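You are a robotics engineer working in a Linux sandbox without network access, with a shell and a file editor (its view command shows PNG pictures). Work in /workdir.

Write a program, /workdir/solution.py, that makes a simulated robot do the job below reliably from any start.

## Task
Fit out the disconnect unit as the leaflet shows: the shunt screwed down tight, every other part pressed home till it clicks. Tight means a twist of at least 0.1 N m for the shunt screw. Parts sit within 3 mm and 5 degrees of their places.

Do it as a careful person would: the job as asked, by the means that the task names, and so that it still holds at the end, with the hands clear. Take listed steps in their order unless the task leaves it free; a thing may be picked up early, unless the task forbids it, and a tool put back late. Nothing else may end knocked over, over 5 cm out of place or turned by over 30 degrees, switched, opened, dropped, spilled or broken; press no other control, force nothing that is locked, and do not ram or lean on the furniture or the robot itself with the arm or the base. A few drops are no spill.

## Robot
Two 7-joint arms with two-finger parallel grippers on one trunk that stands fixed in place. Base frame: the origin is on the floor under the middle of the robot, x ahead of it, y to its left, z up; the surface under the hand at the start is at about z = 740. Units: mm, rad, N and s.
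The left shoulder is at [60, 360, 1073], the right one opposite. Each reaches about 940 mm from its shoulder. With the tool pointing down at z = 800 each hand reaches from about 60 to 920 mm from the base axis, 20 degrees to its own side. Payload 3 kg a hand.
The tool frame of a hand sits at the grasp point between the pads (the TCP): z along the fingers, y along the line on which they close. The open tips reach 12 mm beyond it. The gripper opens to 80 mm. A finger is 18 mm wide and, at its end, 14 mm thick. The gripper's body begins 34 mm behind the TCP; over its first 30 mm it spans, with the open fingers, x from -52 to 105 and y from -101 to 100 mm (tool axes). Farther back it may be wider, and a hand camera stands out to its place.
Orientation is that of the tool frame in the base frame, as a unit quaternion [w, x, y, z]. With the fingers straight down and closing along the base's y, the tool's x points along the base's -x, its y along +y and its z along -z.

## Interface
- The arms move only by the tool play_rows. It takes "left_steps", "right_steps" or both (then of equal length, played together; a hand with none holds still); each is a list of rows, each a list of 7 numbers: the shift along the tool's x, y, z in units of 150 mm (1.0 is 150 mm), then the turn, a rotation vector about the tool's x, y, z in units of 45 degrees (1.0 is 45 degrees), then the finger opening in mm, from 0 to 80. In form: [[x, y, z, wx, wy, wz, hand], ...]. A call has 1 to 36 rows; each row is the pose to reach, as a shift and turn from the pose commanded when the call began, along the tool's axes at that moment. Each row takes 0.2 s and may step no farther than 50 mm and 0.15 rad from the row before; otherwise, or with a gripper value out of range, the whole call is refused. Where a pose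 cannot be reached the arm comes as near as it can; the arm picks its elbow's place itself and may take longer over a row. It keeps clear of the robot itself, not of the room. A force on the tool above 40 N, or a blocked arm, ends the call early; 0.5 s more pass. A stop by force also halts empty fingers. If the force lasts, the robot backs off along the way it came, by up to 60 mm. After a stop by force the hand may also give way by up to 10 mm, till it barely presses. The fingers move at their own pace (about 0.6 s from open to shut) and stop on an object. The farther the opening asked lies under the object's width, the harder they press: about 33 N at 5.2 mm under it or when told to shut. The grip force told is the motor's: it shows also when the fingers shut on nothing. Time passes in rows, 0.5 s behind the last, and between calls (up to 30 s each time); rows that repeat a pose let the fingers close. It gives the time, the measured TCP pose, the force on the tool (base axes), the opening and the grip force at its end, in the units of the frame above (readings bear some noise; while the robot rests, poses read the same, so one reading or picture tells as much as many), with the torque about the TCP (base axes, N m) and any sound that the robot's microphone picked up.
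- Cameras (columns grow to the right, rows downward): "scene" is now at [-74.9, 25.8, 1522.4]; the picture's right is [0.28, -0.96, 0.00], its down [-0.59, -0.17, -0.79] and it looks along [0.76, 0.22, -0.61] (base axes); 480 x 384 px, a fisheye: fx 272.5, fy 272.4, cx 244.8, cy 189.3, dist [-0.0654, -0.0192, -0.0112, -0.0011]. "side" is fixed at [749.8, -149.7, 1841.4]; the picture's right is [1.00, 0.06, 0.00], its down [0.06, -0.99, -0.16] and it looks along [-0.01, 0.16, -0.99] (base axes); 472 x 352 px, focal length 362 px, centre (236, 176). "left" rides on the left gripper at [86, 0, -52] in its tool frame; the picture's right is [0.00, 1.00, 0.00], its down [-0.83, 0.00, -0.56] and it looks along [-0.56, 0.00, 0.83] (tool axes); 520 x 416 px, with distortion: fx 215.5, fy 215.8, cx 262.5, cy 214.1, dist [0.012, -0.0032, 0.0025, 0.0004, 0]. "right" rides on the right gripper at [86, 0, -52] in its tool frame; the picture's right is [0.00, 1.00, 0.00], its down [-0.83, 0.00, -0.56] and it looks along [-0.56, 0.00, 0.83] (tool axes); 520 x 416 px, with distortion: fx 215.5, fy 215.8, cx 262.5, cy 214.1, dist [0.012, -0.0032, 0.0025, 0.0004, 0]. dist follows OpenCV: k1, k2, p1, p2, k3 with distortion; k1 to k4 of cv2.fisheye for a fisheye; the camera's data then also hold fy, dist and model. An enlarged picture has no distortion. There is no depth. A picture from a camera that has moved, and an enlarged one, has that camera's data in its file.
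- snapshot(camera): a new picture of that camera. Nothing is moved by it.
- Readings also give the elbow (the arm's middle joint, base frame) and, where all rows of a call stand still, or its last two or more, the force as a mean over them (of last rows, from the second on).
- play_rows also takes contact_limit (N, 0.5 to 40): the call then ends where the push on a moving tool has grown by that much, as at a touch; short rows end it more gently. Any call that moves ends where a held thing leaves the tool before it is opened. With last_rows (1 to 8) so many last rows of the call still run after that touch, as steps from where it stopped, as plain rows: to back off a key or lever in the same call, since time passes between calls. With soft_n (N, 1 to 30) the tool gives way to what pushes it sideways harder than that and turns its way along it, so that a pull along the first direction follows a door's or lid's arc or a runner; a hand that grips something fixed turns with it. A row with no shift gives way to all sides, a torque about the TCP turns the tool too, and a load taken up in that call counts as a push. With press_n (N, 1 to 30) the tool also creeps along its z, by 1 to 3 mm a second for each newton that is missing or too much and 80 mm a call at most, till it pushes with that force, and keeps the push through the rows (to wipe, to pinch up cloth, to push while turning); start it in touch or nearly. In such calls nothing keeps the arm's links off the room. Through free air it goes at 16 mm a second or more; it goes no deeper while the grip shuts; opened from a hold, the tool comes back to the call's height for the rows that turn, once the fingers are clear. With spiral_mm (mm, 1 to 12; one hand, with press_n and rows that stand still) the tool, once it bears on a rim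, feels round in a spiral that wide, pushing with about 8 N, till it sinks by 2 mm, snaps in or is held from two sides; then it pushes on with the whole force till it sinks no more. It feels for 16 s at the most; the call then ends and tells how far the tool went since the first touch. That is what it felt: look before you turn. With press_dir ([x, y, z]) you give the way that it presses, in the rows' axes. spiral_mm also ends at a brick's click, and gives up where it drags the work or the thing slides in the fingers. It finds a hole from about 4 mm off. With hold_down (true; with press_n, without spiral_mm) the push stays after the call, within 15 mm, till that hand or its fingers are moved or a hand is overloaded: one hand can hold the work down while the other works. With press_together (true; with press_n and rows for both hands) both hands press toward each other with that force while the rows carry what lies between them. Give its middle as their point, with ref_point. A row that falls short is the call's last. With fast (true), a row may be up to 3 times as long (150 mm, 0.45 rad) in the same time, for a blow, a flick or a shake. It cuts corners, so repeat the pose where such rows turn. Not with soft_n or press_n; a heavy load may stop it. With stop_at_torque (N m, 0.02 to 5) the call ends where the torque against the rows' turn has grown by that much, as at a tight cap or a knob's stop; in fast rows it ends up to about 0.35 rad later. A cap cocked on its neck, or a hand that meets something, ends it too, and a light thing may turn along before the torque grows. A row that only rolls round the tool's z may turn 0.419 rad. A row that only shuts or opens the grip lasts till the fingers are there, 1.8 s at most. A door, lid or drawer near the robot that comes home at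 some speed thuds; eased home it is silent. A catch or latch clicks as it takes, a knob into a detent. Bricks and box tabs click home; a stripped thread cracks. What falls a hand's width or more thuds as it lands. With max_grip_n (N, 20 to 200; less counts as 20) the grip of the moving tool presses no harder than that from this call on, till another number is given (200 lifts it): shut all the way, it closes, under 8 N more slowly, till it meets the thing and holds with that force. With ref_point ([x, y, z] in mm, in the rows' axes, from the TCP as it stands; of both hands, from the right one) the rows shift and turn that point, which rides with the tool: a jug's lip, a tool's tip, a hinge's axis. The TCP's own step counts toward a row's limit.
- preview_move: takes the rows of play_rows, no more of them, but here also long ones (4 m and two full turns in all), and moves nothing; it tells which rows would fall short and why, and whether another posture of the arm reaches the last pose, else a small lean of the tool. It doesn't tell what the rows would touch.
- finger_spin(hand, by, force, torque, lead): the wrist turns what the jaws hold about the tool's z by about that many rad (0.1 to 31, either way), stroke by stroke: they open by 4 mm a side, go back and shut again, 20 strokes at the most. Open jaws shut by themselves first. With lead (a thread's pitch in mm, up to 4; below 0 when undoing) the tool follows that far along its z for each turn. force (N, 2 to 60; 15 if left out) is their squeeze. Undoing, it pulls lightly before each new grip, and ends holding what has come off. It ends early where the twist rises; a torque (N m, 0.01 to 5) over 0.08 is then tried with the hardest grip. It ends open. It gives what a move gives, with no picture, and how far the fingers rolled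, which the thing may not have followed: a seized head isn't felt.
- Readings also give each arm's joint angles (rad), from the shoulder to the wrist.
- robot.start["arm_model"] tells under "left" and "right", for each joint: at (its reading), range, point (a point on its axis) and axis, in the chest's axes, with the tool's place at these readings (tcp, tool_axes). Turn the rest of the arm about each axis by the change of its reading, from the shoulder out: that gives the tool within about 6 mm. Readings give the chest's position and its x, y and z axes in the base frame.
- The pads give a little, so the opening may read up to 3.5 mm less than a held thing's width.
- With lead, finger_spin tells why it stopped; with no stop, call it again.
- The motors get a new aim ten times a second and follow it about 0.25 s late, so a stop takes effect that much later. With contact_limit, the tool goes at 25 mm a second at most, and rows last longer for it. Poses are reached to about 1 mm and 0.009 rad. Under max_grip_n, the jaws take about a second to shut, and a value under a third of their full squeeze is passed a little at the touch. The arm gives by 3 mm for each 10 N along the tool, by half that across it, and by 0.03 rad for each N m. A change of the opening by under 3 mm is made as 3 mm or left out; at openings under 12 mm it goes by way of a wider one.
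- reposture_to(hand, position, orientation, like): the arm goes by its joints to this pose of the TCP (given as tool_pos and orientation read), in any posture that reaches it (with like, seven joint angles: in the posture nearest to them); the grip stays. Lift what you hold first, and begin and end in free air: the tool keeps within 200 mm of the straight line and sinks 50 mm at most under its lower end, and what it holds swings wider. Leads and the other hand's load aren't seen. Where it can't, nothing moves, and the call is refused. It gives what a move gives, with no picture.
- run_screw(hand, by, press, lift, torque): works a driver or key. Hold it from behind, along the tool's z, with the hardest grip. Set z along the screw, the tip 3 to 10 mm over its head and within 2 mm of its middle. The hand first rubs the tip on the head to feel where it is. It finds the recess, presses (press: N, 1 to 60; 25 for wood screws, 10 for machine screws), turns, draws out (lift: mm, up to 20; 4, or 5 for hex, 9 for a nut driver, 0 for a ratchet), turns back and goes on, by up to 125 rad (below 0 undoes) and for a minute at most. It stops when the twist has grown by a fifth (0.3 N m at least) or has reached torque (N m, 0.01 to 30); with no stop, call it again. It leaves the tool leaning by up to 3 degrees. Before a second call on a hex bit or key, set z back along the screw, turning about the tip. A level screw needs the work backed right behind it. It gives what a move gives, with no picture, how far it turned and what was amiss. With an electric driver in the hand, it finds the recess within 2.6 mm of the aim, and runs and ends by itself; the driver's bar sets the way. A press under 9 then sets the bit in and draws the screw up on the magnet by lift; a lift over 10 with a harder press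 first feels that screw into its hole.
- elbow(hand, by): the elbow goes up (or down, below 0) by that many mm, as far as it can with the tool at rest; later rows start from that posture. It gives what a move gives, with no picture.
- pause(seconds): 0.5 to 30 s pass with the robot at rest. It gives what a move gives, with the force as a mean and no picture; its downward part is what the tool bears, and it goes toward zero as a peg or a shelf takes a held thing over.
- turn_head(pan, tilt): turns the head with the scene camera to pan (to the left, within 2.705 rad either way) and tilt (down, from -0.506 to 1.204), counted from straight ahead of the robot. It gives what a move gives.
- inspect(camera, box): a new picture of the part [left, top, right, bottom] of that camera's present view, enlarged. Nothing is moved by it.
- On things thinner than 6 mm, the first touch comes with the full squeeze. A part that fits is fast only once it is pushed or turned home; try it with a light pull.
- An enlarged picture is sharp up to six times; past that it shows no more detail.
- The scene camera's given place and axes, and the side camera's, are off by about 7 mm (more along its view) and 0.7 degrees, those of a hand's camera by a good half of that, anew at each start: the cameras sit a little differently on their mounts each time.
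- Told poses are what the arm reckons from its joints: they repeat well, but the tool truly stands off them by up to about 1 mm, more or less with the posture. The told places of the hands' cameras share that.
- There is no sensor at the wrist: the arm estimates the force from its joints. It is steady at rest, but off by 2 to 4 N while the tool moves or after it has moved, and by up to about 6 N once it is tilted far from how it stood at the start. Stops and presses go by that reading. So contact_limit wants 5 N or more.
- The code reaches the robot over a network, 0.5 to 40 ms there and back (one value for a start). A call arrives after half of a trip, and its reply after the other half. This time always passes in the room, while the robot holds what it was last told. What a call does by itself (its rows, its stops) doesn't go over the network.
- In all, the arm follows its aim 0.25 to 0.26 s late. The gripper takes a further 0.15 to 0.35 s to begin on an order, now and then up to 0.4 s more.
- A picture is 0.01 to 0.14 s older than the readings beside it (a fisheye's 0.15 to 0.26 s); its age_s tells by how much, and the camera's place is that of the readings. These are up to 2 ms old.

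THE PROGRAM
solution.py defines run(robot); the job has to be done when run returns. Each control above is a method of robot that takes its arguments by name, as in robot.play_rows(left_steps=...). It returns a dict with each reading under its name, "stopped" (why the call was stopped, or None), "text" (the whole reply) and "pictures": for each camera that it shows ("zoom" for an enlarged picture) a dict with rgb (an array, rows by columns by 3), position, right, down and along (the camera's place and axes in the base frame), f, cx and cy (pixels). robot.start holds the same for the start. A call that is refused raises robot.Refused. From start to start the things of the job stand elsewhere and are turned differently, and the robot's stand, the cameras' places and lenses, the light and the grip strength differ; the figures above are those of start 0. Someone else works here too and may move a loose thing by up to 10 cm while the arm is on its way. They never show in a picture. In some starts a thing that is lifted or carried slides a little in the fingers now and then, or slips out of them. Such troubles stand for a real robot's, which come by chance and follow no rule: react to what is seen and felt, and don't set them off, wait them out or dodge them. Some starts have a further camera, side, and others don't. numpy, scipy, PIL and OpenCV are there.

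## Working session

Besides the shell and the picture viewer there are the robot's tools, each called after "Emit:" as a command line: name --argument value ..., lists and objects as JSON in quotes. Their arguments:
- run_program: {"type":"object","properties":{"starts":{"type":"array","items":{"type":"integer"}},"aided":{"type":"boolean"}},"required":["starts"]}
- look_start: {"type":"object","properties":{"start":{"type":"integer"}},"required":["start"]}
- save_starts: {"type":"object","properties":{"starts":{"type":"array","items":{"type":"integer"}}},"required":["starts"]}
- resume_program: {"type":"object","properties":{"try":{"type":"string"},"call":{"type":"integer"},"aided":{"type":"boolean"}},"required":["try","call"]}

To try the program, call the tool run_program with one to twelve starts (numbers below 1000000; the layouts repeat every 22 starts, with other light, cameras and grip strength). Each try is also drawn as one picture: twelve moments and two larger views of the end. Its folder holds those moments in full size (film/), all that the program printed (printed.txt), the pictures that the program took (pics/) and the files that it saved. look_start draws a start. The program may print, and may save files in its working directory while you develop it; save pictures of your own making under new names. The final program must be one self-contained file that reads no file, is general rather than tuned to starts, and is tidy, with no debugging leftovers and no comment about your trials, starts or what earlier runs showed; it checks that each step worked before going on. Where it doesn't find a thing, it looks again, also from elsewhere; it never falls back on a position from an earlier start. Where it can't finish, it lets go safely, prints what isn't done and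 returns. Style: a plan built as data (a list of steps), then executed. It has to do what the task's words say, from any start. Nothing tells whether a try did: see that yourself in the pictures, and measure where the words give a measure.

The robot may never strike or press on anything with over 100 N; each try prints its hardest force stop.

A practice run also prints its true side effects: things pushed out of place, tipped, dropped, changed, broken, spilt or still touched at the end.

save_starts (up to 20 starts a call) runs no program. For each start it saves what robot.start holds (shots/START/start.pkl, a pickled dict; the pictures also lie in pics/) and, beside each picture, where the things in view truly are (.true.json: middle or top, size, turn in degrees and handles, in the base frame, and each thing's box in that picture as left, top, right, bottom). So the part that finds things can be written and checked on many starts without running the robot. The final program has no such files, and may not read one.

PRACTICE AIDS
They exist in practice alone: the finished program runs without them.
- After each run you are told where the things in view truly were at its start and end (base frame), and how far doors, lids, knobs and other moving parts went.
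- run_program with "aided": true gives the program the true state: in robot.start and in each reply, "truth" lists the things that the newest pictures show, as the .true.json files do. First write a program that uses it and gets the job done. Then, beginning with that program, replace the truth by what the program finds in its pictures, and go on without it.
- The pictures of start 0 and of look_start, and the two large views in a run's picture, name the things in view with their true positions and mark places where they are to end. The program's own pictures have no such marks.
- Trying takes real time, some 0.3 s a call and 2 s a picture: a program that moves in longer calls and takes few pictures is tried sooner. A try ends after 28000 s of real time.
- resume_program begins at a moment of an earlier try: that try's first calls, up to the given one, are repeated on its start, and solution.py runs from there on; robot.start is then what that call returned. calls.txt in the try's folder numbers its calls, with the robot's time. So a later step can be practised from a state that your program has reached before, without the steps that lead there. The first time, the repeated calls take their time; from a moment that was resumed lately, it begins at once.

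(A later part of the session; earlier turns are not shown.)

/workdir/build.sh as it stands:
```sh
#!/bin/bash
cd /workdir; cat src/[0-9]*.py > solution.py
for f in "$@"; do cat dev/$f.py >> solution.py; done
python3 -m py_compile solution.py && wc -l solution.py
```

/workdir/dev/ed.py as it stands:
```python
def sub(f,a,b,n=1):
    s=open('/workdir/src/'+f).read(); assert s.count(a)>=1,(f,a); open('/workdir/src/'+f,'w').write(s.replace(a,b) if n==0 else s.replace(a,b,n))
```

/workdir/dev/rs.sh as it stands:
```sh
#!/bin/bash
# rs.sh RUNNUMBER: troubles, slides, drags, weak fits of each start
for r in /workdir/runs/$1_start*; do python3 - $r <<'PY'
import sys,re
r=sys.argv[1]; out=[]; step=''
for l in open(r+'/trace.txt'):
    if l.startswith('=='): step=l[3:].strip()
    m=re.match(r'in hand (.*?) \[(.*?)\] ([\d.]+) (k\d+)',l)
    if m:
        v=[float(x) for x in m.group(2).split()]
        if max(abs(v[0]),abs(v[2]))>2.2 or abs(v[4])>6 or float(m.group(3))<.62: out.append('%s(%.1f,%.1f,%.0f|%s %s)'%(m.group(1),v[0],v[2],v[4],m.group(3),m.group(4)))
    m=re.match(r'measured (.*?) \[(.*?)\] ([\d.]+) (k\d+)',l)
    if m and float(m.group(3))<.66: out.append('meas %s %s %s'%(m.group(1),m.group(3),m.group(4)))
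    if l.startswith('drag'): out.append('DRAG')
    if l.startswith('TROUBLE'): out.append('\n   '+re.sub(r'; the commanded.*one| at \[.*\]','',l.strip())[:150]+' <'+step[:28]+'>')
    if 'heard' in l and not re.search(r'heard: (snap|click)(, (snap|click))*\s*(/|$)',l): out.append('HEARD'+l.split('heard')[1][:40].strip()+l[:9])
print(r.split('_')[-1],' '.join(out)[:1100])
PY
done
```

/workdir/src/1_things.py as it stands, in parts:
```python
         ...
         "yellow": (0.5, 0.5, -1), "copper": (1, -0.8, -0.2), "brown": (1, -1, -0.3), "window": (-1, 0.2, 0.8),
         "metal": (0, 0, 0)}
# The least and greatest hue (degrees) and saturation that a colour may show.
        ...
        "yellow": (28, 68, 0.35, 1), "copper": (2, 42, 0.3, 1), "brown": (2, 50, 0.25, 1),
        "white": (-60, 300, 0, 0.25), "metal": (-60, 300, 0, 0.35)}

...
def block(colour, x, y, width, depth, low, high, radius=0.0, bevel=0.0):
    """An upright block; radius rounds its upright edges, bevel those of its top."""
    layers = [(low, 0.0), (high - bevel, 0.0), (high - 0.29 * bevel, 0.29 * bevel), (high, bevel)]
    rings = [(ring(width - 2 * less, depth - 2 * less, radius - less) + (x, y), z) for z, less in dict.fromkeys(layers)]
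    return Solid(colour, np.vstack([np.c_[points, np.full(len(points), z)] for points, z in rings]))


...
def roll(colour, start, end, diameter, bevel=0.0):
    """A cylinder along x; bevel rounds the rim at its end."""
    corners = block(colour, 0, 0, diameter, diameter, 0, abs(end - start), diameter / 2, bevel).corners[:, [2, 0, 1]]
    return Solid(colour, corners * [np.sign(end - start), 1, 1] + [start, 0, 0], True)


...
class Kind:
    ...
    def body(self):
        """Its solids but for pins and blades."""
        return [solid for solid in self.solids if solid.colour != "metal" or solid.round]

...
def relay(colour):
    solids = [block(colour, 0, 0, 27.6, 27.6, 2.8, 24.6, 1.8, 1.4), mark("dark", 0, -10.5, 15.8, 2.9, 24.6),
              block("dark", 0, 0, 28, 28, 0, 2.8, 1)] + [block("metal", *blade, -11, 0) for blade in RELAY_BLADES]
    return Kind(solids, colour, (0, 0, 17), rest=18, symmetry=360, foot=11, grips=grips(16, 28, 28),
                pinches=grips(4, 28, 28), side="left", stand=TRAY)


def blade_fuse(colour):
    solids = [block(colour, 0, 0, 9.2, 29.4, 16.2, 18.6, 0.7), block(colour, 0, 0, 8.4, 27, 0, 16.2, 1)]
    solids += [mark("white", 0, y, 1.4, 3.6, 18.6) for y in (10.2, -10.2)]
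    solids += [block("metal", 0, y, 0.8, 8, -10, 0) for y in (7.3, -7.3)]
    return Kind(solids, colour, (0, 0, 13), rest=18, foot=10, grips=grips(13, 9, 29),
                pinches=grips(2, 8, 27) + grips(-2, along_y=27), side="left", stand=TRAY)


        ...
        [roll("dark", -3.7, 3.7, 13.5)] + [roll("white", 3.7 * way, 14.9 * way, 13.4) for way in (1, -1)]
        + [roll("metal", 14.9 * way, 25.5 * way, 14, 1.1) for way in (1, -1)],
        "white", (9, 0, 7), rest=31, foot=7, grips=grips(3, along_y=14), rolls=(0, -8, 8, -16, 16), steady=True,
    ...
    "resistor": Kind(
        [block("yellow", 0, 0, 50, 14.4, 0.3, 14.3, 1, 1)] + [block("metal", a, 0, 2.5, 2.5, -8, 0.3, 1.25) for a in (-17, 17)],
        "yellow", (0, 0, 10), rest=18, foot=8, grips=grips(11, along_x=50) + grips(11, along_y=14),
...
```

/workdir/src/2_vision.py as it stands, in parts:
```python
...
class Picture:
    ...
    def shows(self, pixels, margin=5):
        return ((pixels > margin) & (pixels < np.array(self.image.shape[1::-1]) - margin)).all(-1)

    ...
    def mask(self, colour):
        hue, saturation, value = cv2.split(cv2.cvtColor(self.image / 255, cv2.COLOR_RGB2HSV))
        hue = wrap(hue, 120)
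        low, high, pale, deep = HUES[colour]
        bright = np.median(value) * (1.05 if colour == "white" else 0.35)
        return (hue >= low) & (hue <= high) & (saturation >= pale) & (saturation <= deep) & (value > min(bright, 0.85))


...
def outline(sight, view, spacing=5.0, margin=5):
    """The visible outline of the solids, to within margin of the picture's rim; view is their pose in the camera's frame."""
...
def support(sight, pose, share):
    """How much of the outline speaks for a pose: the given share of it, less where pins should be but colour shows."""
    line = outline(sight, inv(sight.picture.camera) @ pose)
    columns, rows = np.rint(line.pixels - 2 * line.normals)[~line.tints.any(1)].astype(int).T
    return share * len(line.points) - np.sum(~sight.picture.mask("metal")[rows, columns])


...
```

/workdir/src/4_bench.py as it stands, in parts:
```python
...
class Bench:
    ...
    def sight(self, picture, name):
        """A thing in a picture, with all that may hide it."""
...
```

View /workdir/view/m.png

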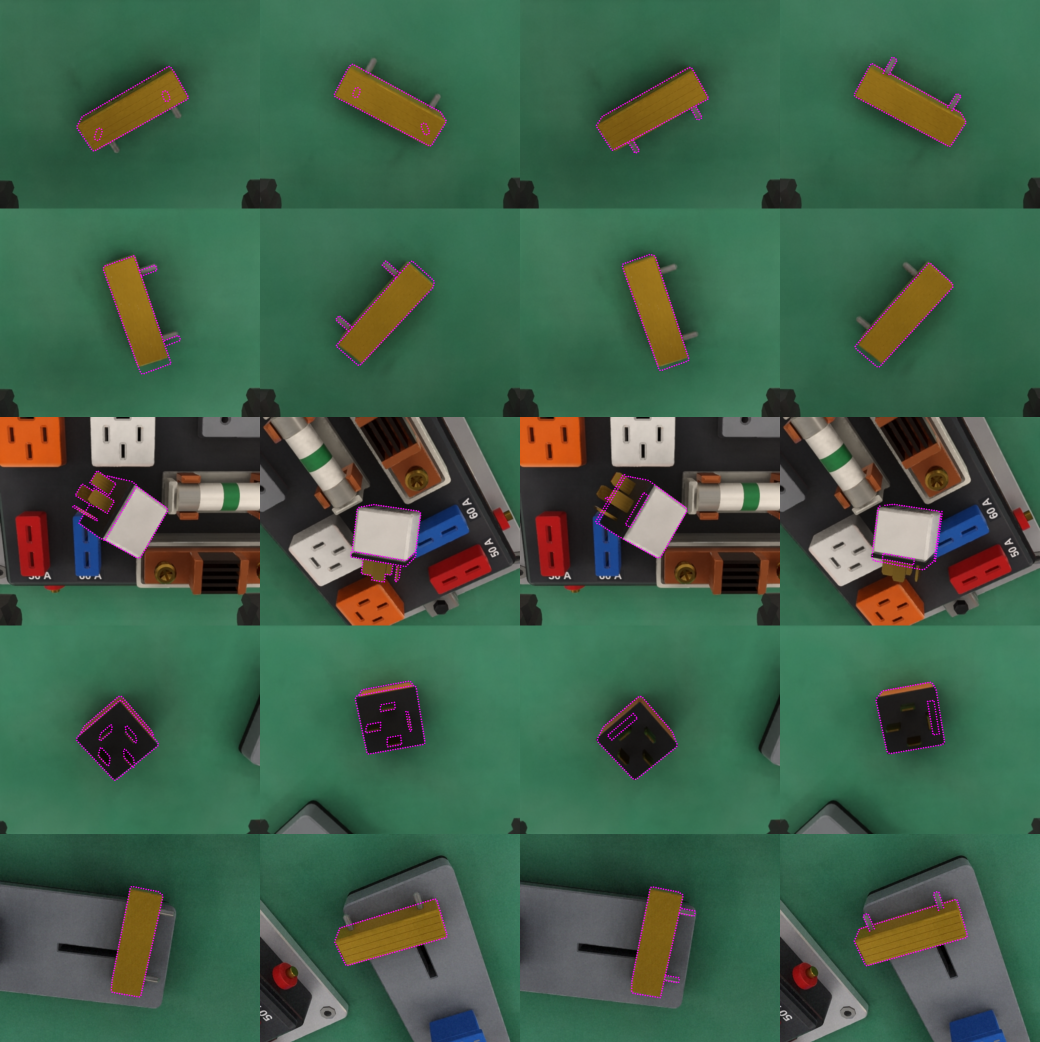

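```bash
cd /workdir && python3 - <<'PY'
import sys; sys.path.insert(0,'dev')
from ed import sub
T='1_things.py'
sub(T,'"metal": (0, 0, 0)}','"steel": (0, 0, 0), "brass": (0, 0, 0)}')
sub(T,'"metal": (-60, 300, 0, 0.35)}','"steel": (-60, 300, 0, 0.35)}')
sub(T,'if solid.colour != "metal" or solid.round]','if solid.colour not in ("steel", "brass") or solid.round]')
sub(T,'block("metal", *blade','block("brass", *blade')
sub(T,'block("metal", 0, y, 0.8','block("brass", 0, y, 0.8')
sub(T,'roll("metal"','roll("steel"')
sub(T,'block("metal", a, 0, 2.5','block("steel", a, 0, 2.5')
sub('2_vision.py','''less where pins should be but colour shows."""
    line = outline(sight, inv(sight.picture.camera) @ pose)
    columns, rows = np.rint(line.pixels - 2 * line.normals)[~line.tints.any(1)].astype(int).T
    return share * len(line.points) - np.sum(~sight.picture.mask("metal")[rows, columns])
''','''less where steel should be but colour shows."""
    view = inv(sight.picture.camera) @ pose
    steel = [solid if solid.colour == "steel" else solid._replace(colour=None) for solid in sight.solids]
    line = outline(sight._replace(solids=steel), view)
    columns, rows = np.rint(line.pixels - 2 * line.normals).astype(int).T
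    stained = np.sum(~sight.picture.mask("steel")[rows, columns]) if len(rows) else 0
    return share * len(outline(sight, view).points) - stained
''')
PY
grep -n '"metal"' src/*; time python3 dev/o44.py
```

```text
038_start207 resistor ['k043', 'k044'] [ 680. -500.  755.   -0. -179.  121.] [ 674. -503.  749.  -51.  -93.  179.] 0.83 0.84
038_start207 resistor ['k091', 'k092'] [ 680. -507.  753.  -77.   32.   58.] [ 679. -499.  745.    6.   -0.   18.] 0.75 0.81
038_start208 resistor ['k187', 'k188'] [643.  40. 759.   2.   0. -11.] [642.  33. 766. -87.   7.  -3.] 0.96 0.81
102
real	1m33.851s
user	1m31.891s
sys	0m1.761s
```

```bash
cd /workdir && ./build.sh draw h snap
```

```text
1903 solution.py
```

Emit:
run_program --starts '[211,213,214,215,216,217,218,219,220,221,222,223]'

```text
start 211: the program ran to its end; ended at 678 s after 424 calls; force stops 0; side effects: none; picture: runs/039_start211/film.png
truly, at the start (base frame, mm): copper shunt middle [873.0, -255.0, 750.0], turned -100.0 degrees; shunt screw middle [659.0, -272.0, 762.0], turned -87.0 degrees; shunt screw middle [660.0, -302.0, 762.0], turned -87.0 degrees; cartridge fuse middle [657.0, -210.0, 771.0], turned -87.0 degrees; precharge resistor middle [691.0, 177.0, 761.0], turned -58.0 degrees; precharge relay middle [592.0, 334.0, 765.0], turned -58.0 degrees; heater relay middle [619.0, 292.0, 765.0], turned -58.0 degrees; large blade fuse middle [644.0, 251.0, 763.0], turned -58.0 degrees; large blade fuse middle [662.0, 223.0, 763.0], turned -58.0 degrees; clear cover middle [864.0, 301.0, 776.0], turned -87.0 degrees; service plug middle [662.0, -348.0, 771.0], turned -87.0 degrees; fuse holder middle [659.0, -272.0, 755.0], turned -87.0 degrees; relay holder middle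 [644.0, 251.0, 749.0], turned -58.0 degrees; electric cross screwdriver middle [880.0, -416.0, 899.0], turned -60.0 degrees; way bar (green end pushed in: it drives in; red: o middle [876.0, -418.0, 848.0], slid to 5.0 (shut -5.0, open 5.0); electric cross screwdriver shaft middle [881.0, -416.0, 795.0], turned to -0.0 degrees (shut 0.0, open 360.0)
truly, at the end (base frame, mm): copper shunt middle [733.0, -55.0, 797.0], turned -90.0 degrees; shunt screw middle [733.0, -81.0, 791.0], turned -158.0 degrees; cartridge fuse middle [770.0, -60.0, 793.0], turned -90.0 degrees; precharge resistor middle [807.0, -75.0, 790.0], turned -90.0 degrees; precharge relay middle [800.0, 38.0, 796.0], turned -90.0 degrees; heater relay middle [800.0, -8.0, 796.0], turned -90.0 degrees; large blade fuse middle [742.0, 42.0, 793.0], turned -90.0 degrees; large blade fuse middle [742.0, 12.0, 793.0], turned -90.0 degrees; clear cover middle [770.0, -50.0, 806.0], turned -90.0 degrees; service plug middle [769.0, -134.0, 827.0], turned -90.0 degrees; electric cross screwdriver middle [884.0, -414.0, 899.0], turned -60.0 degrees; way bar (green end pushed in: it drives in; red: o middle [879.0, -417.0, 849.0], slid to 5.0 (shut -5.0, open 5.0); electric cross screwdriver shaft middle [883.0, -414.0, 795.0], turned to -3846.9 degrees (shut 0.0, open 360.0); tool block middle [882.0, -415.0, 775.0], turned -60.0 degrees; fuse holder middle [659.0, -271.0, 755.0], turned -87.0 degrees; relay holder middle [644.0, 251.0, 749.0], turned -58.0 degrees
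truly, parts that move: way bar (green end pushed in: it drives in; red: o slides from -5 (shut) to 5 (open) mm: 5 at the start, 5 to 5 on the way, 5 at the end; electric cross screwdriver shaft turns from 0 (shut) to 360 (open) degrees: -0 at the start, -3846.9 to -0 on the way, -3846.9 at the end
The unit is fitted out.

start 213: the program ran to its end; ended at 715 s after 438 calls; force stops 0; side effects: none; picture: runs/039_start213/film.png
truly, at the start (base frame, mm): copper shunt middle [846.0, -297.0, 750.0], turned -69.0 degrees; cartridge fuse middle [752.0, -296.0, 771.0], turned -81.0 degrees; precharge resistor middle [751.0, 148.0, 761.0], turned -95.0 degrees; precharge relay middle [769.0, 333.0, 765.0], turned -95.0 degrees; heater relay middle [764.0, 284.0, 765.0], turned -95.0 degrees; large blade fuse middle [760.0, 236.0, 763.0], turned -95.0 degrees; large blade fuse middle [756.0, 202.0, 763.0], turned -95.0 degrees; clear cover middle [946.0, 269.0, 776.0], turned -57.0 degrees; service plug middle [774.0, -432.0, 771.0], turned -81.0 degrees; relay holder middle [760.0, 236.0, 749.0], turned -95.0 degrees; electric cross screwdriver middle [867.0, -431.0, 899.0], turned -90.0 degrees; fuse holder middle [762.0, -357.0, 755.0], turned -81.0 degrees
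truly, at the end (base frame, mm): copper shunt middle [733.0, -55.0, 797.0], turned 90.0 degrees; shunt screw middle [733.0, -81.0, 791.0], turned -24.0 degrees; shunt screw middle [733.0, -29.0, 791.0], turned -9.0 degrees; cartridge fuse middle [770.0, -60.0, 793.0], turned -90.0 degrees; precharge resistor middle [807.0, -75.0, 790.0], turned -90.0 degrees; precharge relay middle [800.0, 38.0, 796.0], turned -90.0 degrees; heater relay middle [800.0, -8.0, 796.0], turned -90.0 degrees; large blade fuse middle [742.0, 42.0, 793.0], turned -90.0 degrees; large blade fuse middle [742.0, 12.0, 793.0], turned -90.0 degrees; clear cover middle [770.0, -50.0, 806.0], turned -90.0 degrees; service plug middle [770.0, -134.0, 826.0], turned -90.0 degrees; electric cross screwdriver middle [865.0, -432.0, 899.0], turned -90.0 degrees; way bar (green end pushed in: it drives in; red: o middle [861.0, -432.0, 848.0], slid to 5.0 (shut -5.0, open 5.0); electric cross screwdriver shaft middle [867.0, -432.0, 795.0], turned to -3815.8 degrees (shut 0.0, open 360.0); tool block middle [868.0, -432.0, 775.0], turned -90.0 degrees; fuse holder middle [762.0, -356.0, 755.0], turned -81.0 degrees
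truly, parts that move: way bar (green end pushed in: it drives in; red: o slides from -5 (shut) to 5 (open) mm: 5 at the start, 5 to 5 on the way, 5 at the end; electric cross screwdriver shaft turns from 0 (shut) to 360 (open) degrees: -0 at the start, -3815.8 to -0 on the way, -3815.8 at the end
The unit is fitted out.

start 214: the program ran to its end; ended at 642 s after 411 calls; force stops 0; side effects: none; picture: runs/039_start214/film.png
truly, at the start (base frame, mm): copper shunt middle [798.0, -258.0, 750.0], turned -89.0 degrees; shunt screw middle [650.0, -226.0, 762.0], turned -57.0 degrees; shunt screw middle [666.0, -252.0, 762.0], turned -57.0 degrees; cartridge fuse middle [617.0, -174.0, 771.0], turned -57.0 degrees; precharge resistor middle [646.0, 47.0, 761.0], turned -110.0 degrees; precharge relay middle [709.0, 222.0, 765.0], turned -110.0 degrees; heater relay middle [692.0, 175.0, 765.0], turned -110.0 degrees; large blade fuse middle [676.0, 130.0, 763.0], turned -110.0 degrees; large blade fuse middle [664.0, 98.0, 763.0], turned -110.0 degrees; clear cover middle [892.0, 270.0, 776.0], turned -80.0 degrees; service plug middle [692.0, -290.0, 771.0], turned -57.0 degrees; relay holder middle [676.0, 130.0, 749.0], turned -110.0 degrees; fuse holder middle [650.0, -226.0, 755.0], turned -57.0 degrees; electric cross screwdriver middle [868.0, -403.0, 899.0], turned -110.0 degrees; way bar (green end pushed in: it drives in; red: o middle [863.0, -402.0, 848.0], slid to 5.0 (shut -5.0, open 5.0); electric cross screwdriver shaft middle [869.0, -404.0, 795.0], turned to -0.0 degrees (shut 0.0, open 360.0)
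truly, at the end (base frame, mm): copper shunt middle [733.0, -55.0, 797.0], turned -90.0 degrees; shunt screw middle [733.0, -81.0, 791.0], turned 157.0 degrees; cartridge fuse middle [770.0, -60.0, 793.0], turned -90.0 degrees; precharge resistor middle [807.0, -75.0, 790.0], turned 90.0 degrees; precharge relay middle [800.0, 38.0, 796.0], turned -90.0 degrees; heater relay middle [800.0, -8.0, 796.0], turned -90.0 degrees; large blade fuse middle [742.0, 42.0, 793.0], turned -90.0 degrees; large blade fuse middle [742.0, 12.0, 793.0], turned -90.0 degrees; clear cover middle [770.0, -50.0, 806.0], turned -90.0 degrees; service plug middle [769.0, -134.0, 826.0], turned 90.0 degrees; electric cross screwdriver middle [871.0, -403.0, 899.0], turned -110.0 degrees; way bar (green end pushed in: it drives in; red: o middle [866.0, -402.0, 849.0], slid to 5.0 (shut -5.0, open 5.0); electric cross screwdriver shaft middle [869.0, -404.0, 795.0], turned to -3897.0 degrees (shut 0.0, open 360.0); tool block middle [869.0, -404.0, 775.0], turned -110.0 degrees; fuse holder middle [650.0, -226.0, 755.0], turned -57.0 degrees
truly, parts that move: way bar (green end pushed in: it drives in; red: o slides from -5 (shut) to 5 (open) mm: 5 at the start, 5 to 5 on the way, 5 at the end; electric cross screwdriver shaft turns from 0 (shut) to 360 (open) degrees: -0 at the start, -3897 to -0 on the way, -3897 at the end
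The unit is fitted out.

start 215: the program ran to its end; ended at 765 s after 479 calls; force stops 0; side effects: none; picture: runs/039_start215/film.png
truly, at the start (base frame, mm): copper shunt middle [895.0, -136.0, 750.0], turned -105.0 degrees; shunt screw middle [660.0, -351.0, 762.0], turned -117.0 degrees; shunt screw middle [647.0, -377.0, 762.0], turned -117.0 degrees; cartridge fuse middle [689.0, -296.0, 771.0], turned -117.0 degrees; precharge resistor middle [682.0, 180.0, 761.0], turned -79.0 degrees; precharge relay middle [647.0, 362.0, 765.0], turned -79.0 degrees; heater relay middle [656.0, 313.0, 765.0], turned -79.0 degrees; large blade fuse middle [665.0, 266.0, 763.0], turned -79.0 degrees; large blade fuse middle [672.0, 233.0, 763.0], turned -79.0 degrees; clear cover middle [836.0, 276.0, 776.0], turned -84.0 degrees; service plug middle [626.0, -418.0, 771.0], turned -117.0 degrees; relay holder middle [665.0, 266.0, 749.0], turned -79.0 degrees; fuse holder middle [660.0, -351.0, 755.0], turned -117.0 degrees; electric cross screwdriver middle [898.0, -387.0, 899.0], turned -104.0 degrees; way bar (green end pushed in: it drives in; red: o middle [894.0, -386.0, 848.0], slid to 5.0 (shut -5.0, open 5.0)
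truly, at the end (base frame, mm): copper shunt middle [733.0, -55.0, 797.0], turned -90.0 degrees; shunt screw middle [733.0, -81.0, 791.0], turned -159.0 degrees; cartridge fuse middle [770.0, -60.0, 793.0], turned -90.0 degrees; precharge resistor middle [807.0, -75.0, 790.0], turned -90.0 degrees; precharge relay middle [800.0, 38.0, 796.0], turned -90.0 degrees; heater relay middle [800.0, -8.0, 796.0], turned -91.0 degrees; large blade fuse middle [742.0, 42.0, 793.0], turned -90.0 degrees; large blade fuse middle [742.0, 12.0, 793.0], turned -90.0 degrees; clear cover middle [770.0, -50.0, 806.0], turned -90.0 degrees; service plug middle [769.0, -134.0, 827.0], turned -90.0 degrees; electric cross screwdriver middle [901.0, -392.0, 899.0], turned -103.0 degrees; way bar (green end pushed in: it drives in; red: o middle [895.0, -390.0, 849.0], slid to 5.0 (shut -5.0, open 5.0); electric cross screwdriver shaft middle [899.0, -390.0, 795.0], turned to -3856.3 degrees (shut 0.0, open 360.0); fuse holder middle [661.0, -351.0, 755.0], turned -117.0 degrees; tool block middle [899.0, -389.0, 775.0], turned -104.0 degrees; relay holder middle [666.0, 266.0, 749.0], turned -79.0 degrees
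truly, parts that move: way bar (green end pushed in: it drives in; red: o slides from -5 (shut) to 5 (open) mm: 5 at the start, 5 to 5 on the way, 5 at the end; electric cross screwdriver shaft turns from 0 (shut) to 360 (open) degrees: -0 at the start, -3856.3 to -0 on the way, -3856.3 at the end
press the service plug home: the unit is not seen where it was
The unit is fitted out.

start 216: the program ran to its end; ended at 655 s after 396 calls; force stops 0; side effects: none; picture: runs/039_start216/film.png
truly, at the start (base frame, mm): copper shunt middle [886.0, -199.0, 750.0], turned -106.0 degrees; shunt screw middle [645.0, -311.0, 762.0], turned -94.0 degrees; shunt screw middle [642.0, -341.0, 762.0], turned -94.0 degrees; cartridge fuse middle [650.0, -250.0, 771.0], turned -94.0 degrees; precharge resistor middle [652.0, 80.0, 761.0], turned -107.0 degrees; precharge relay middle [707.0, 257.0, 765.0], turned -107.0 degrees; heater relay middle [692.0, 210.0, 765.0], turned -107.0 degrees; large blade fuse middle [678.0, 164.0, 763.0], turned -107.0 degrees; large blade fuse middle [668.0, 131.0, 763.0], turned -107.0 degrees; clear cover middle [853.0, 294.0, 776.0], turned -87.0 degrees; service plug middle [639.0, -387.0, 771.0], turned -94.0 degrees; relay holder middle [678.0, 164.0, 749.0], turned -107.0 degrees; fuse holder middle [645.0, -311.0, 755.0], turned -94.0 degrees; electric cross screwdriver middle [963.0, -377.0, 899.0], turned -73.0 degrees
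truly, at the end (base frame, mm): copper shunt middle [733.0, -55.0, 797.0], turned -90.0 degrees; shunt screw middle [733.0, -81.0, 791.0], turned -168.0 degrees; cartridge fuse middle [770.0, -60.0, 793.0], turned -90.0 degrees; precharge resistor middle [807.0, -75.0, 790.0], turned 90.0 degrees; precharge relay middle [800.0, 38.0, 796.0], turned -90.0 degrees; heater relay middle [800.0, -8.0, 796.0], turned -90.0 degrees; large blade fuse middle [742.0, 42.0, 793.0], turned -90.0 degrees; large blade fuse middle [742.0, 12.0, 793.0], turned -90.0 degrees; clear cover middle [770.0, -50.0, 806.0], turned -90.0 degrees; service plug middle [769.0, -134.0, 826.0], turned -90.0 degrees; electric cross screwdriver middle [967.0, -378.0, 899.0], turned -74.0 degrees; way bar (green end pushed in: it drives in; red: o middle [961.0, -379.0, 849.0], slid to 5.0 (shut -5.0, open 5.0); fuse holder middle [645.0, -311.0, 755.0], turned -94.0 degrees; electric cross screwdriver shaft middle [964.0, -377.0, 795.0], turned to -3816.8 degrees (shut 0.0, open 360.0); tool block middle [964.0, -377.0, 775.0], turned -73.0 degrees; relay holder middle [678.0, 164.0, 749.0], turned -107.0 degrees
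truly, parts that move: way bar (green end pushed in: it drives in; red: o slides from -5 (shut) to 5 (open) mm: 5 at the start, 5 to 5 on the way, 5 at the end; electric cross screwdriver shaft turns from 0 (shut) to 360 (open) degrees: -0 at the start, -3816.8 to -0 on the way, -3816.8 at the end
The unit is fitted out.

start 217: the program ran to its end; ended at 655 s after 409 calls; force stops 1, the hardest at 40 N; side effects: none; picture: runs/039_start217/film.png
truly, at the start (base frame, mm): copper shunt middle [776.0, -255.0, 750.0], turned -93.0 degrees; shunt screw middle [635.0, -204.0, 762.0], turned -85.0 degrees; shunt screw middle [638.0, -233.0, 762.0], turned -85.0 degrees; cartridge fuse middle [631.0, -142.0, 771.0], turned -85.0 degrees; precharge resistor middle [658.0, 128.0, 761.0], turned -109.0 degrees; precharge relay middle [719.0, 304.0, 765.0], turned -109.0 degrees; heater relay middle [702.0, 256.0, 765.0], turned -109.0 degrees; large blade fuse middle [687.0, 211.0, 763.0], turned -109.0 degrees; large blade fuse middle [676.0, 179.0, 763.0], turned -109.0 degrees; clear cover middle [887.0, 295.0, 776.0], turned -121.0 degrees; service plug middle [642.0, -279.0, 771.0], turned -85.0 degrees; fuse holder middle [635.0, -204.0, 755.0], turned -85.0 degrees; relay holder middle [687.0, 211.0, 749.0], turned -109.0 degrees; electric cross screwdriver middle [853.0, -372.0, 899.0], turned -95.0 degrees; way bar (green end pushed in: it drives in; red: o middle [848.0, -371.0, 848.0], slid to 5.0 (shut -5.0, open 5.0); electric cross screwdriver shaft middle [853.0, -372.0, 795.0], turned to -0.0 degrees (shut 0.0, open 360.0)
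truly, at the end (base frame, mm): copper shunt middle [733.0, -55.0, 797.0], turned 90.0 degrees; shunt screw middle [733.0, -29.0, 791.0], turned 146.0 degrees; shunt screw middle [733.0, -81.0, 791.0], turned -156.0 degrees; cartridge fuse middle [770.0, -60.0, 793.0], turned -90.0 degrees; precharge resistor middle [807.0, -76.0, 790.0], turned -90.0 degrees; precharge relay middle [800.0, 38.0, 796.0], turned -90.0 degrees; heater relay middle [800.0, -8.0, 797.0], turned -90.0 degrees; large blade fuse middle [742.0, 42.0, 793.0], turned -90.0 degrees; large blade fuse middle [742.0, 12.0, 793.0], turned -90.0 degrees; clear cover middle [770.0, -50.0, 806.0], turned -90.0 degrees; service plug middle [769.0, -134.0, 826.0], turned -90.0 degrees; electric cross screwdriver middle [852.0, -371.0, 899.0], turned -95.0 degrees; way bar (green end pushed in: it drives in; red: o middle [847.0, -371.0, 848.0], slid to 5.0 (shut -5.0, open 5.0); electric cross screwdriver shaft middle [853.0, -372.0, 795.0], turned to -3839.6 degrees (shut 0.0, open 360.0); tool block middle [853.0, -372.0, 775.0], turned -95.0 degrees; relay holder middle [687.0, 211.0, 749.0], turned -109.0 degrees
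truly, parts that move: way bar (green end pushed in: it drives in; red: o slides from -5 (shut) to 5 (open) mm: 5 at the start, 5 to 5 on the way, 5 at the end; electric cross screwdriver shaft turns from 0 (shut) to 360 (open) degrees: -0 at the start, -3839.6 to -0 on the way, -3839.6 at the end
The unit is fitted out.

start 218: the program ran to its end; ended at 678 s after 410 calls; force stops 0; side effects: none; picture: runs/039_start218/film.png
truly, at the start (base frame, mm): copper shunt middle [853.0, -299.0, 750.0], turned -94.0 degrees; shunt screw middle [715.0, -322.0, 762.0], turned -103.0 degrees; shunt screw middle [709.0, -352.0, 762.0], turned -103.0 degrees; cartridge fuse middle [730.0, -262.0, 771.0], turned -103.0 degrees; precharge resistor middle [645.0, 142.0, 761.0], turned -125.0 degrees; precharge relay middle [752.0, 295.0, 765.0], turned -125.0 degrees; heater relay middle [723.0, 254.0, 765.0], turned -125.0 degrees; large blade fuse middle [695.0, 214.0, 763.0], turned -125.0 degrees; large blade fuse middle [676.0, 187.0, 763.0], turned -125.0 degrees; clear cover middle [898.0, 288.0, 776.0], turned -81.0 degrees; service plug middle [698.0, -396.0, 771.0], turned -103.0 degrees; fuse holder middle [715.0, -322.0, 755.0], turned -103.0 degrees; relay holder middle [695.0, 214.0, 749.0], turned -125.0 degrees; electric cross screwdriver middle [865.0, -426.0, 899.0], turned -89.0 degrees; way bar (green end pushed in: it drives in; red: o middle [860.0, -427.0, 848.0], slid to 5.0 (shut -5.0, open 5.0); electric cross screwdriver shaft middle [865.0, -426.0, 795.0], turned to -0.0 degrees (shut 0.0, open 360.0)
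truly, at the end (base frame, mm): copper shunt middle [733.0, -55.0, 797.0], turned -90.0 degrees; shunt screw middle [733.0, -81.0, 791.0], turned 163.0 degrees; cartridge fuse middle [770.0, -60.0, 793.0], turned -90.0 degrees; precharge resistor middle [807.0, -76.0, 790.0], turned -90.0 degrees; precharge relay middle [800.0, 38.0, 796.0], turned -90.0 degrees; heater relay middle [801.0, -8.0, 797.0], turned -90.0 degrees; large blade fuse middle [742.0, 42.0, 793.0], turned 90.0 degrees; large blade fuse middle [742.0, 12.0, 793.0], turned 90.0 degrees; clear cover middle [770.0, -50.0, 806.0], turned -90.0 degrees; service plug middle [769.0, -134.0, 826.0], turned -90.0 degrees; electric cross screwdriver middle [866.0, -428.0, 899.0], turned -88.0 degrees; way bar (green end pushed in: it drives in; red: o middle [861.0, -428.0, 848.0], slid to 5.0 (shut -5.0, open 5.0); electric cross screwdriver shaft middle [866.0, -427.0, 795.0], turned to -3932.0 degrees (shut 0.0, open 360.0); tool block middle [865.0, -426.0, 775.0], turned -89.0 degrees; fuse holder middle [715.0, -322.0, 755.0], turned -103.0 degrees; relay holder middle [696.0, 214.0, 749.0], turned -125.0 degrees
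truly, parts that move: way bar (green end pushed in: it drives in; red: o slides from -5 (shut) to 5 (open) mm: 5 at the start, 5 to 5 on the way, 5 at the end; electric cross screwdriver shaft turns from 0 (shut) to 360 (open) degrees: -0 at the start, -3932 to -0 on the way, -3932 at the end
The unit is fitted out.

start 219: the program ran to its end; ended at 708 s after 420 calls; force stops 0; side effects: none; picture: runs/039_start219/film.png
truly, at the start (base frame, mm): copper shunt middle [833.0, -245.0, 750.0], turned -67.0 degrees; shunt screw middle [741.0, -328.0, 762.0], turned -102.0 degrees; shunt screw middle [735.0, -357.0, 762.0], turned -102.0 degrees; cartridge fuse middle [754.0, -267.0, 771.0], turned -102.0 degrees; precharge resistor middle [667.0, 148.0, 761.0], turned -103.0 degrees; precharge relay middle [708.0, 330.0, 765.0], turned -103.0 degrees; heater relay middle [697.0, 281.0, 765.0], turned -103.0 degrees; large blade fuse middle [687.0, 234.0, 763.0], turned -103.0 degrees; large blade fuse middle [679.0, 201.0, 763.0], turned -103.0 degrees; clear cover middle [848.0, 241.0, 776.0], turned -81.0 degrees; service plug middle [725.0, -402.0, 771.0], turned -102.0 degrees; relay holder middle [687.0, 234.0, 749.0], turned -103.0 degrees; fuse holder middle [741.0, -328.0, 755.0], turned -102.0 degrees; electric cross screwdriver middle [847.0, -393.0, 899.0], turned -89.0 degrees; way bar (green end pushed in: it drives in; red: o middle [842.0, -393.0, 848.0], slid to 5.0 (shut -5.0, open 5.0)
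truly, at the end (base frame, mm): copper shunt middle [733.0, -56.0, 797.0], turned -90.0 degrees; shunt screw middle [733.0, -81.0, 791.0], turned -19.0 degrees; cartridge fuse middle [770.0, -60.0, 793.0], turned -90.0 degrees; precharge resistor middle [807.0, -75.0, 790.0], turned -90.0 degrees; precharge relay middle [800.0, 38.0, 796.0], turned -90.0 degrees; heater relay middle [799.0, -8.0, 797.0], turned -90.0 degrees; large blade fuse middle [742.0, 42.0, 793.0], turned -90.0 degrees; large blade fuse middle [742.0, 12.0, 793.0], turned -90.0 degrees; clear cover middle [770.0, -50.0, 806.0], turned -90.0 degrees; service plug middle [769.0, -134.0, 826.0], turned 90.0 degrees; electric cross screwdriver middle [845.0, -393.0, 899.0], turned -89.0 degrees; way bar (green end pushed in: it drives in; red: o middle [841.0, -393.0, 848.0], slid to 5.0 (shut -5.0, open 5.0); electric cross screwdriver shaft middle [847.0, -393.0, 795.0], turned to -3795.0 degrees (shut 0.0, open 360.0); tool block middle [848.0, -393.0, 775.0], turned -89.0 degrees; fuse holder middle [741.0, -328.0, 755.0], turned -102.0 degrees; relay holder middle [687.0, 234.0, 749.0], turned -103.0 degrees
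truly, parts that move: way bar (green end pushed in: it drives in; red: o slides from -5 (shut) to 5 (open) mm: 5 at the start, 5 to 5 on the way, 5 at the end; electric cross screwdriver shaft turns from 0 (shut) to 360 (open) degrees: -0 at the start, -3795 to -0 on the way, -3795 at the end
The unit is fitted out.

start 220: the program ran to its end; ended at 681 s after 413 calls; force stops 0; side effects: none; picture: runs/039_start220/film.png
truly, at the start (base frame, mm): copper shunt middle [782.0, -310.0, 750.0], turned -106.0 degrees; shunt screw middle [658.0, -283.0, 762.0], turned -65.0 degrees; shunt screw middle [671.0, -310.0, 762.0], turned -65.0 degrees; cartridge fuse middle [633.0, -226.0, 771.0], turned -65.0 degrees; precharge resistor middle [695.0, 171.0, 761.0], turned -92.0 degrees; precharge relay middle [702.0, 357.0, 765.0], turned -92.0 degrees; heater relay middle [700.0, 307.0, 765.0], turned -92.0 degrees; large blade fuse middle [698.0, 259.0, 763.0], turned -92.0 degrees; large blade fuse middle [697.0, 225.0, 763.0], turned -92.0 degrees; clear cover middle [848.0, 281.0, 776.0], turned -99.0 degrees; service plug middle [691.0, -352.0, 771.0], turned -65.0 degrees; fuse holder middle [658.0, -283.0, 755.0], turned -65.0 degrees; relay holder middle [698.0, 259.0, 749.0], turned -92.0 degrees; electric cross screwdriver middle [849.0, -435.0, 899.0], turned -97.0 degrees; way bar (green end pushed in: it drives in; red: o middle [844.0, -434.0, 848.0], slid to 5.0 (shut -5.0, open 5.0)
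truly, at the end (base frame, mm): copper shunt middle [733.0, -55.0, 797.0], turned -90.0 degrees; shunt screw middle [733.0, -81.0, 791.0], turned -137.0 degrees; cartridge fuse middle [770.0, -60.0, 793.0], turned -90.0 degrees; precharge resistor middle [807.0, -75.0, 790.0], turned -90.0 degrees; precharge relay middle [800.0, 38.0, 796.0], turned -90.0 degrees; heater relay middle [800.0, -8.0, 796.0], turned -90.0 degrees; large blade fuse middle [742.0, 42.0, 793.0], turned -90.0 degrees; large blade fuse middle [742.0, 12.0, 793.0], turned -90.0 degrees; clear cover middle [770.0, -50.0, 806.0], turned -90.0 degrees; service plug middle [769.0, -134.0, 827.0], turned 90.0 degrees; electric cross screwdriver middle [848.0, -432.0, 899.0], turned -97.0 degrees; way bar (green end pushed in: it drives in; red: o middle [844.0, -433.0, 848.0], slid to 5.0 (shut -5.0, open 5.0); electric cross screwdriver shaft middle [850.0, -435.0, 795.0], turned to -3881.7 degrees (shut 0.0, open 360.0); tool block middle [850.0, -435.0, 775.0], turned -97.0 degrees; fuse holder middle [658.0, -283.0, 755.0], turned -65.0 degrees; relay holder middle [698.0, 259.0, 749.0], turned -92.0 degrees
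truly, parts that move: way bar (green end pushed in: it drives in; red: o slides from -5 (shut) to 5 (open) mm: 5 at the start, 5 to 5 on the way, 5 at the end; electric cross screwdriver shaft turns from 0 (shut) to 360 (open) degrees: -0 at the start, -3881.7 to -0 on the way, -3881.7 at the end
The unit is fitted out.

start 221: the program ran to its end; ended at 689 s after 417 calls; force stops 0; side effects: none; picture: runs/039_start221/film.png
truly, at the start (base frame, mm): copper shunt middle [848.0, -210.0, 750.0], turned -114.0 degrees; shunt screw middle [673.0, -240.0, 762.0], turned -70.0 degrees; shunt screw middle [683.0, -268.0, 762.0], turned -70.0 degrees; cartridge fuse middle [653.0, -181.0, 771.0], turned -70.0 degrees; precharge resistor middle [655.0, 104.0, 761.0], turned -90.0 degrees; precharge relay middle [654.0, 290.0, 765.0], turned -90.0 degrees; heater relay middle [655.0, 240.0, 765.0], turned -90.0 degrees; large blade fuse middle [655.0, 192.0, 763.0], turned -90.0 degrees; large blade fuse middle [655.0, 158.0, 763.0], turned -90.0 degrees; clear cover middle [858.0, 217.0, 776.0], turned -93.0 degrees; service plug middle [699.0, -311.0, 771.0], turned -70.0 degrees; fuse holder middle [673.0, -240.0, 755.0], turned -70.0 degrees; relay holder middle [655.0, 192.0, 749.0], turned -90.0 degrees; electric cross screwdriver middle [943.0, -366.0, 899.0], turned -54.0 degrees; way bar (green end pushed in: it drives in; red: o middle [939.0, -369.0, 848.0], slid to 5.0 (shut -5.0, open 5.0)
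truly, at the end (base frame, mm): copper shunt middle [733.0, -55.0, 797.0], turned -90.0 degrees; shunt screw middle [733.0, -29.0, 791.0], turned 159.0 degrees; shunt screw middle [733.0, -81.0, 791.0], turned -157.0 degrees; cartridge fuse middle [770.0, -60.0, 793.0], turned -90.0 degrees; precharge resistor middle [807.0, -76.0, 790.0], turned 90.0 degrees; precharge relay middle [800.0, 38.0, 796.0], turned -90.0 degrees; heater relay middle [800.0, -8.0, 796.0], turned -90.0 degrees; large blade fuse middle [742.0, 42.0, 793.0], turned -90.0 degrees; large blade fuse middle [742.0, 12.0, 793.0], turned -90.0 degrees; clear cover middle [770.0, -50.0, 806.0], turned -90.0 degrees; service plug middle [769.0, -134.0, 826.0], turned -90.0 degrees; electric cross screwdriver middle [946.0, -366.0, 899.0], turned -54.0 degrees; way bar (green end pushed in: it drives in; red: o middle [941.0, -369.0, 849.0], slid to 5.0 (shut -5.0, open 5.0); electric cross screwdriver shaft middle [945.0, -366.0, 795.0], turned to -3807.9 degrees (shut 0.0, open 360.0); tool block middle [944.0, -365.0, 775.0], turned -54.0 degrees; fuse holder middle [673.0, -240.0, 755.0], turned -70.0 degrees
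truly, parts that move: way bar (green end pushed in: it drives in; red: o slides from -5 (shut) to 5 (open) mm: 5 at the start, 5 to 5 on the way, 5 at the end; electric cross screwdriver shaft turns from 0 (shut) to 360 (open) degrees: -0 at the start, -3807.9 to -0 on the way, -3807.9 at the end
The unit is fitted out.

start 222: the program ran to its end; ended at 665 s after 407 calls; force stops 0; side effects: none; picture: runs/039_start222/film.png
truly, at the start (base frame, mm): copper shunt middle [886.0, -204.0, 750.0], turned -103.0 degrees; shunt screw middle [643.0, -297.0, 762.0], turned -74.0 degrees; shunt screw middle [651.0, -326.0, 762.0], turned -74.0 degrees; cartridge fuse middle [626.0, -237.0, 771.0], turned -74.0 degrees; precharge resistor middle [700.0, 171.0, 761.0], turned -74.0 degrees; precharge relay middle [650.0, 350.0, 765.0], turned -74.0 degrees; heater relay middle [663.0, 302.0, 765.0], turned -74.0 degrees; large blade fuse middle [676.0, 255.0, 763.0], turned -74.0 degrees; large blade fuse middle [685.0, 223.0, 763.0], turned -74.0 degrees; clear cover middle [832.0, 270.0, 776.0], turned -91.0 degrees; service plug middle [664.0, -370.0, 771.0], turned -74.0 degrees; relay holder middle [676.0, 255.0, 749.0], turned -74.0 degrees; fuse holder middle [643.0, -297.0, 755.0], turned -74.0 degrees; electric cross screwdriver middle [851.0, -426.0, 899.0], turned -84.0 degrees; tool block middle [852.0, -425.0, 775.0], turned -84.0 degrees
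truly, at the end (base frame, mm): copper shunt middle [733.0, -55.0, 797.0], turned -90.0 degrees; shunt screw middle [733.0, -81.0, 791.0], turned -164.0 degrees; cartridge fuse middle [770.0, -60.0, 793.0], turned -90.0 degrees; precharge resistor middle [807.0, -75.0, 790.0], turned -90.0 degrees; precharge relay middle [800.0, 38.0, 796.0], turned -90.0 degrees; heater relay middle [800.0, -8.0, 797.0], turned -90.0 degrees; large blade fuse middle [742.0, 42.0, 793.0], turned -90.0 degrees; large blade fuse middle [742.0, 12.0, 793.0], turned -90.0 degrees; clear cover middle [770.0, -50.0, 806.0], turned -90.0 degrees; service plug middle [769.0, -134.0, 826.0], turned -90.0 degrees; electric cross screwdriver middle [853.0, -426.0, 899.0], turned -84.0 degrees; way bar (green end pushed in: it drives in; red: o middle [848.0, -427.0, 849.0], slid to 5.0 (shut -5.0, open 5.0); electric cross screwdriver shaft middle [852.0, -426.0, 795.0], turned to -3813.9 degrees (shut 0.0, open 360.0); tool block middle [852.0, -425.0, 775.0], turned -84.0 degrees; fuse holder middle [643.0, -297.0, 755.0], turned -74.0 degrees; relay holder middle [676.0, 255.0, 749.0], turned -74.0 degrees
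truly, parts that move: way bar (green end pushed in: it drives in; red: o slides from -5 (shut) to 5 (open) mm: 5 at the start, 5 to 5 on the way, 5 at the end; electric cross screwdriver shaft turns from 0 (shut) to 360 (open) degrees: -0 at the start, -3813.9 to -0 on the way, -3813.9 at the end
The unit is fitted out.

start 223: the program ran to its end; ended at 1245 s after 744 calls; force stops 0; side effects: none; picture: runs/039_start223/film.png
truly, at the start (base frame, mm): copper shunt middle [902.0, -275.0, 750.0], turned -111.0 degrees; shunt screw middle [748.0, -362.0, 762.0], turned -92.0 degrees; shunt screw middle [747.0, -392.0, 762.0], turned -92.0 degrees; cartridge fuse middle [751.0, -300.0, 771.0], turned -92.0 degrees; precharge resistor middle [693.0, 200.0, 761.0], turned -65.0 degrees; precharge relay middle [616.0, 369.0, 765.0], turned -65.0 degrees; heater relay middle [636.0, 324.0, 765.0], turned -65.0 degrees; large blade fuse middle [656.0, 280.0, 763.0], turned -65.0 degrees; large blade fuse middle [671.0, 249.0, 763.0], turned -65.0 degrees; clear cover middle [888.0, 248.0, 776.0], turned -88.0 degrees; service plug middle [746.0, -438.0, 771.0], turned -92.0 degrees; relay holder middle [656.0, 280.0, 749.0], turned -65.0 degrees; electric cross screwdriver middle [859.0, -422.0, 899.0], turned -54.0 degrees; way bar (green end pushed in: it drives in; red: o middle [856.0, -425.0, 848.0], slid to 5.0 (shut -5.0, open 5.0); fuse holder middle [748.0, -362.0, 755.0], turned -92.0 degrees; electric cross screwdriver shaft middle [860.0, -422.0, 795.0], turned to -0.0 degrees (shut 0.0, open 360.0)
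truly, at the end (base frame, mm): copper shunt middle [733.0, -55.0, 797.0], turned -90.0 degrees; shunt screw middle [733.0, -81.0, 791.0], turned -32.0 degrees; cartridge fuse middle [770.0, -60.0, 793.0], turned -90.0 degrees; precharge resistor middle [807.0, -75.0, 790.0], turned -90.0 degrees; precharge relay middle [800.0, 38.0, 796.0], turned -90.0 degrees; heater relay middle [800.0, -8.0, 796.0], turned -90.0 degrees; large blade fuse middle [742.0, 42.0, 793.0], turned -90.0 degrees; large blade fuse middle [742.0, 12.0, 793.0], turned -90.0 degrees; clear cover middle [770.0, -50.0, 806.0], turned -90.0 degrees; service plug middle [769.0, -134.0, 826.0], turned 90.0 degrees; electric cross screwdriver middle [862.0, -422.0, 899.0], turned -53.0 degrees; way bar (green end pushed in: it drives in; red: o middle [857.0, -424.0, 848.0], slid to 5.0 (shut -5.0, open 5.0); tool block middle [860.0, -421.0, 775.0], turned -54.0 degrees; fuse holder middle [748.0, -362.0, 755.0], turned -92.0 degrees; relay holder middle [656.0, 280.0, 749.0], turned -65.0 degrees
truly, parts that move: way bar (green end pushed in: it drives in; red: o slides from -5 (shut) to 5 (open) mm: 5 at the start, 5 to 5 on the way, 5 at the end; electric cross screwdriver shaft turns from 0 (shut) to 360 (open) degrees: -0 at the start, -3832.8 to -0 on the way, -3832.8 at the end
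look over the left side: the left arm fell short of its goal
press the white relay home: the white relay does not enter its seat
press the white relay home: the white relay does not enter its seat
press the white relay home: the white relay does not enter its seat
press the white relay home: the white relay has not clicked home
The unit is fitted out.
```

```bash
cd /workdir; cp -r src dev/src_039; dev/rs.sh 039; grep -n "passed its limit" runs/039_start217/trace.txt | cut -c1-260
```

```text
start211 
start213 meas resistor 0.62 k043 resistor(2.1,-2.2,-0|0.86 k044)
start214 
start215 DRAG 
   TROUBLE 1 the unit is not seen where it was call 458 <press the service plug home>
start216 
start217 
start218 
start219 
start220 meas resistor 0.61 k040 resistor(2.0,-2.7,0|0.85 k041) resistor(2.0,-2.7,0|0.85 k042)
start221 meas shunt 0.01 k001
start222 resistor(1.4,-2.4,0|0.88 k041)
start223 
   TROUBLE 1 the left arm fell short of its goal call 72 <look over the left side> shunt(4.1,2.5,-1|0.99 k003) shunt(3.9,2.5,-0|0.96 k004) meas resistor 0.61 k045 resistor(2.5,-4.1,0|0.87 k046) resistor(2.0,-3.6,-0|0.99 k047) 
   TROUBLE 2 the white relay does not enter its seat call 383 <press the white relay home> 
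   TROUBLE 3 the white relay does not enter its seat call 434 <press the white relay home> white relay(-0.5,2.0,11|0.67 k065) 
   TROUBLE 4 the white relay does not enter its seat call 498 <press the white relay home> 
   TROUBLE 5 the white relay has not clicked home call 559 <press the white relay home>
167:  [108] 158.7 play_rows r  p[733.0, -31.6, 806.8] F[0.6, 1.7, 0.6] o10.9 g1.0 stops so far: 1, the hardest at 40 N / stopped in row 1 (right hand): the force on the tool passed its limit at 40 N (the readings are from after the stop); the commanded pose is
```

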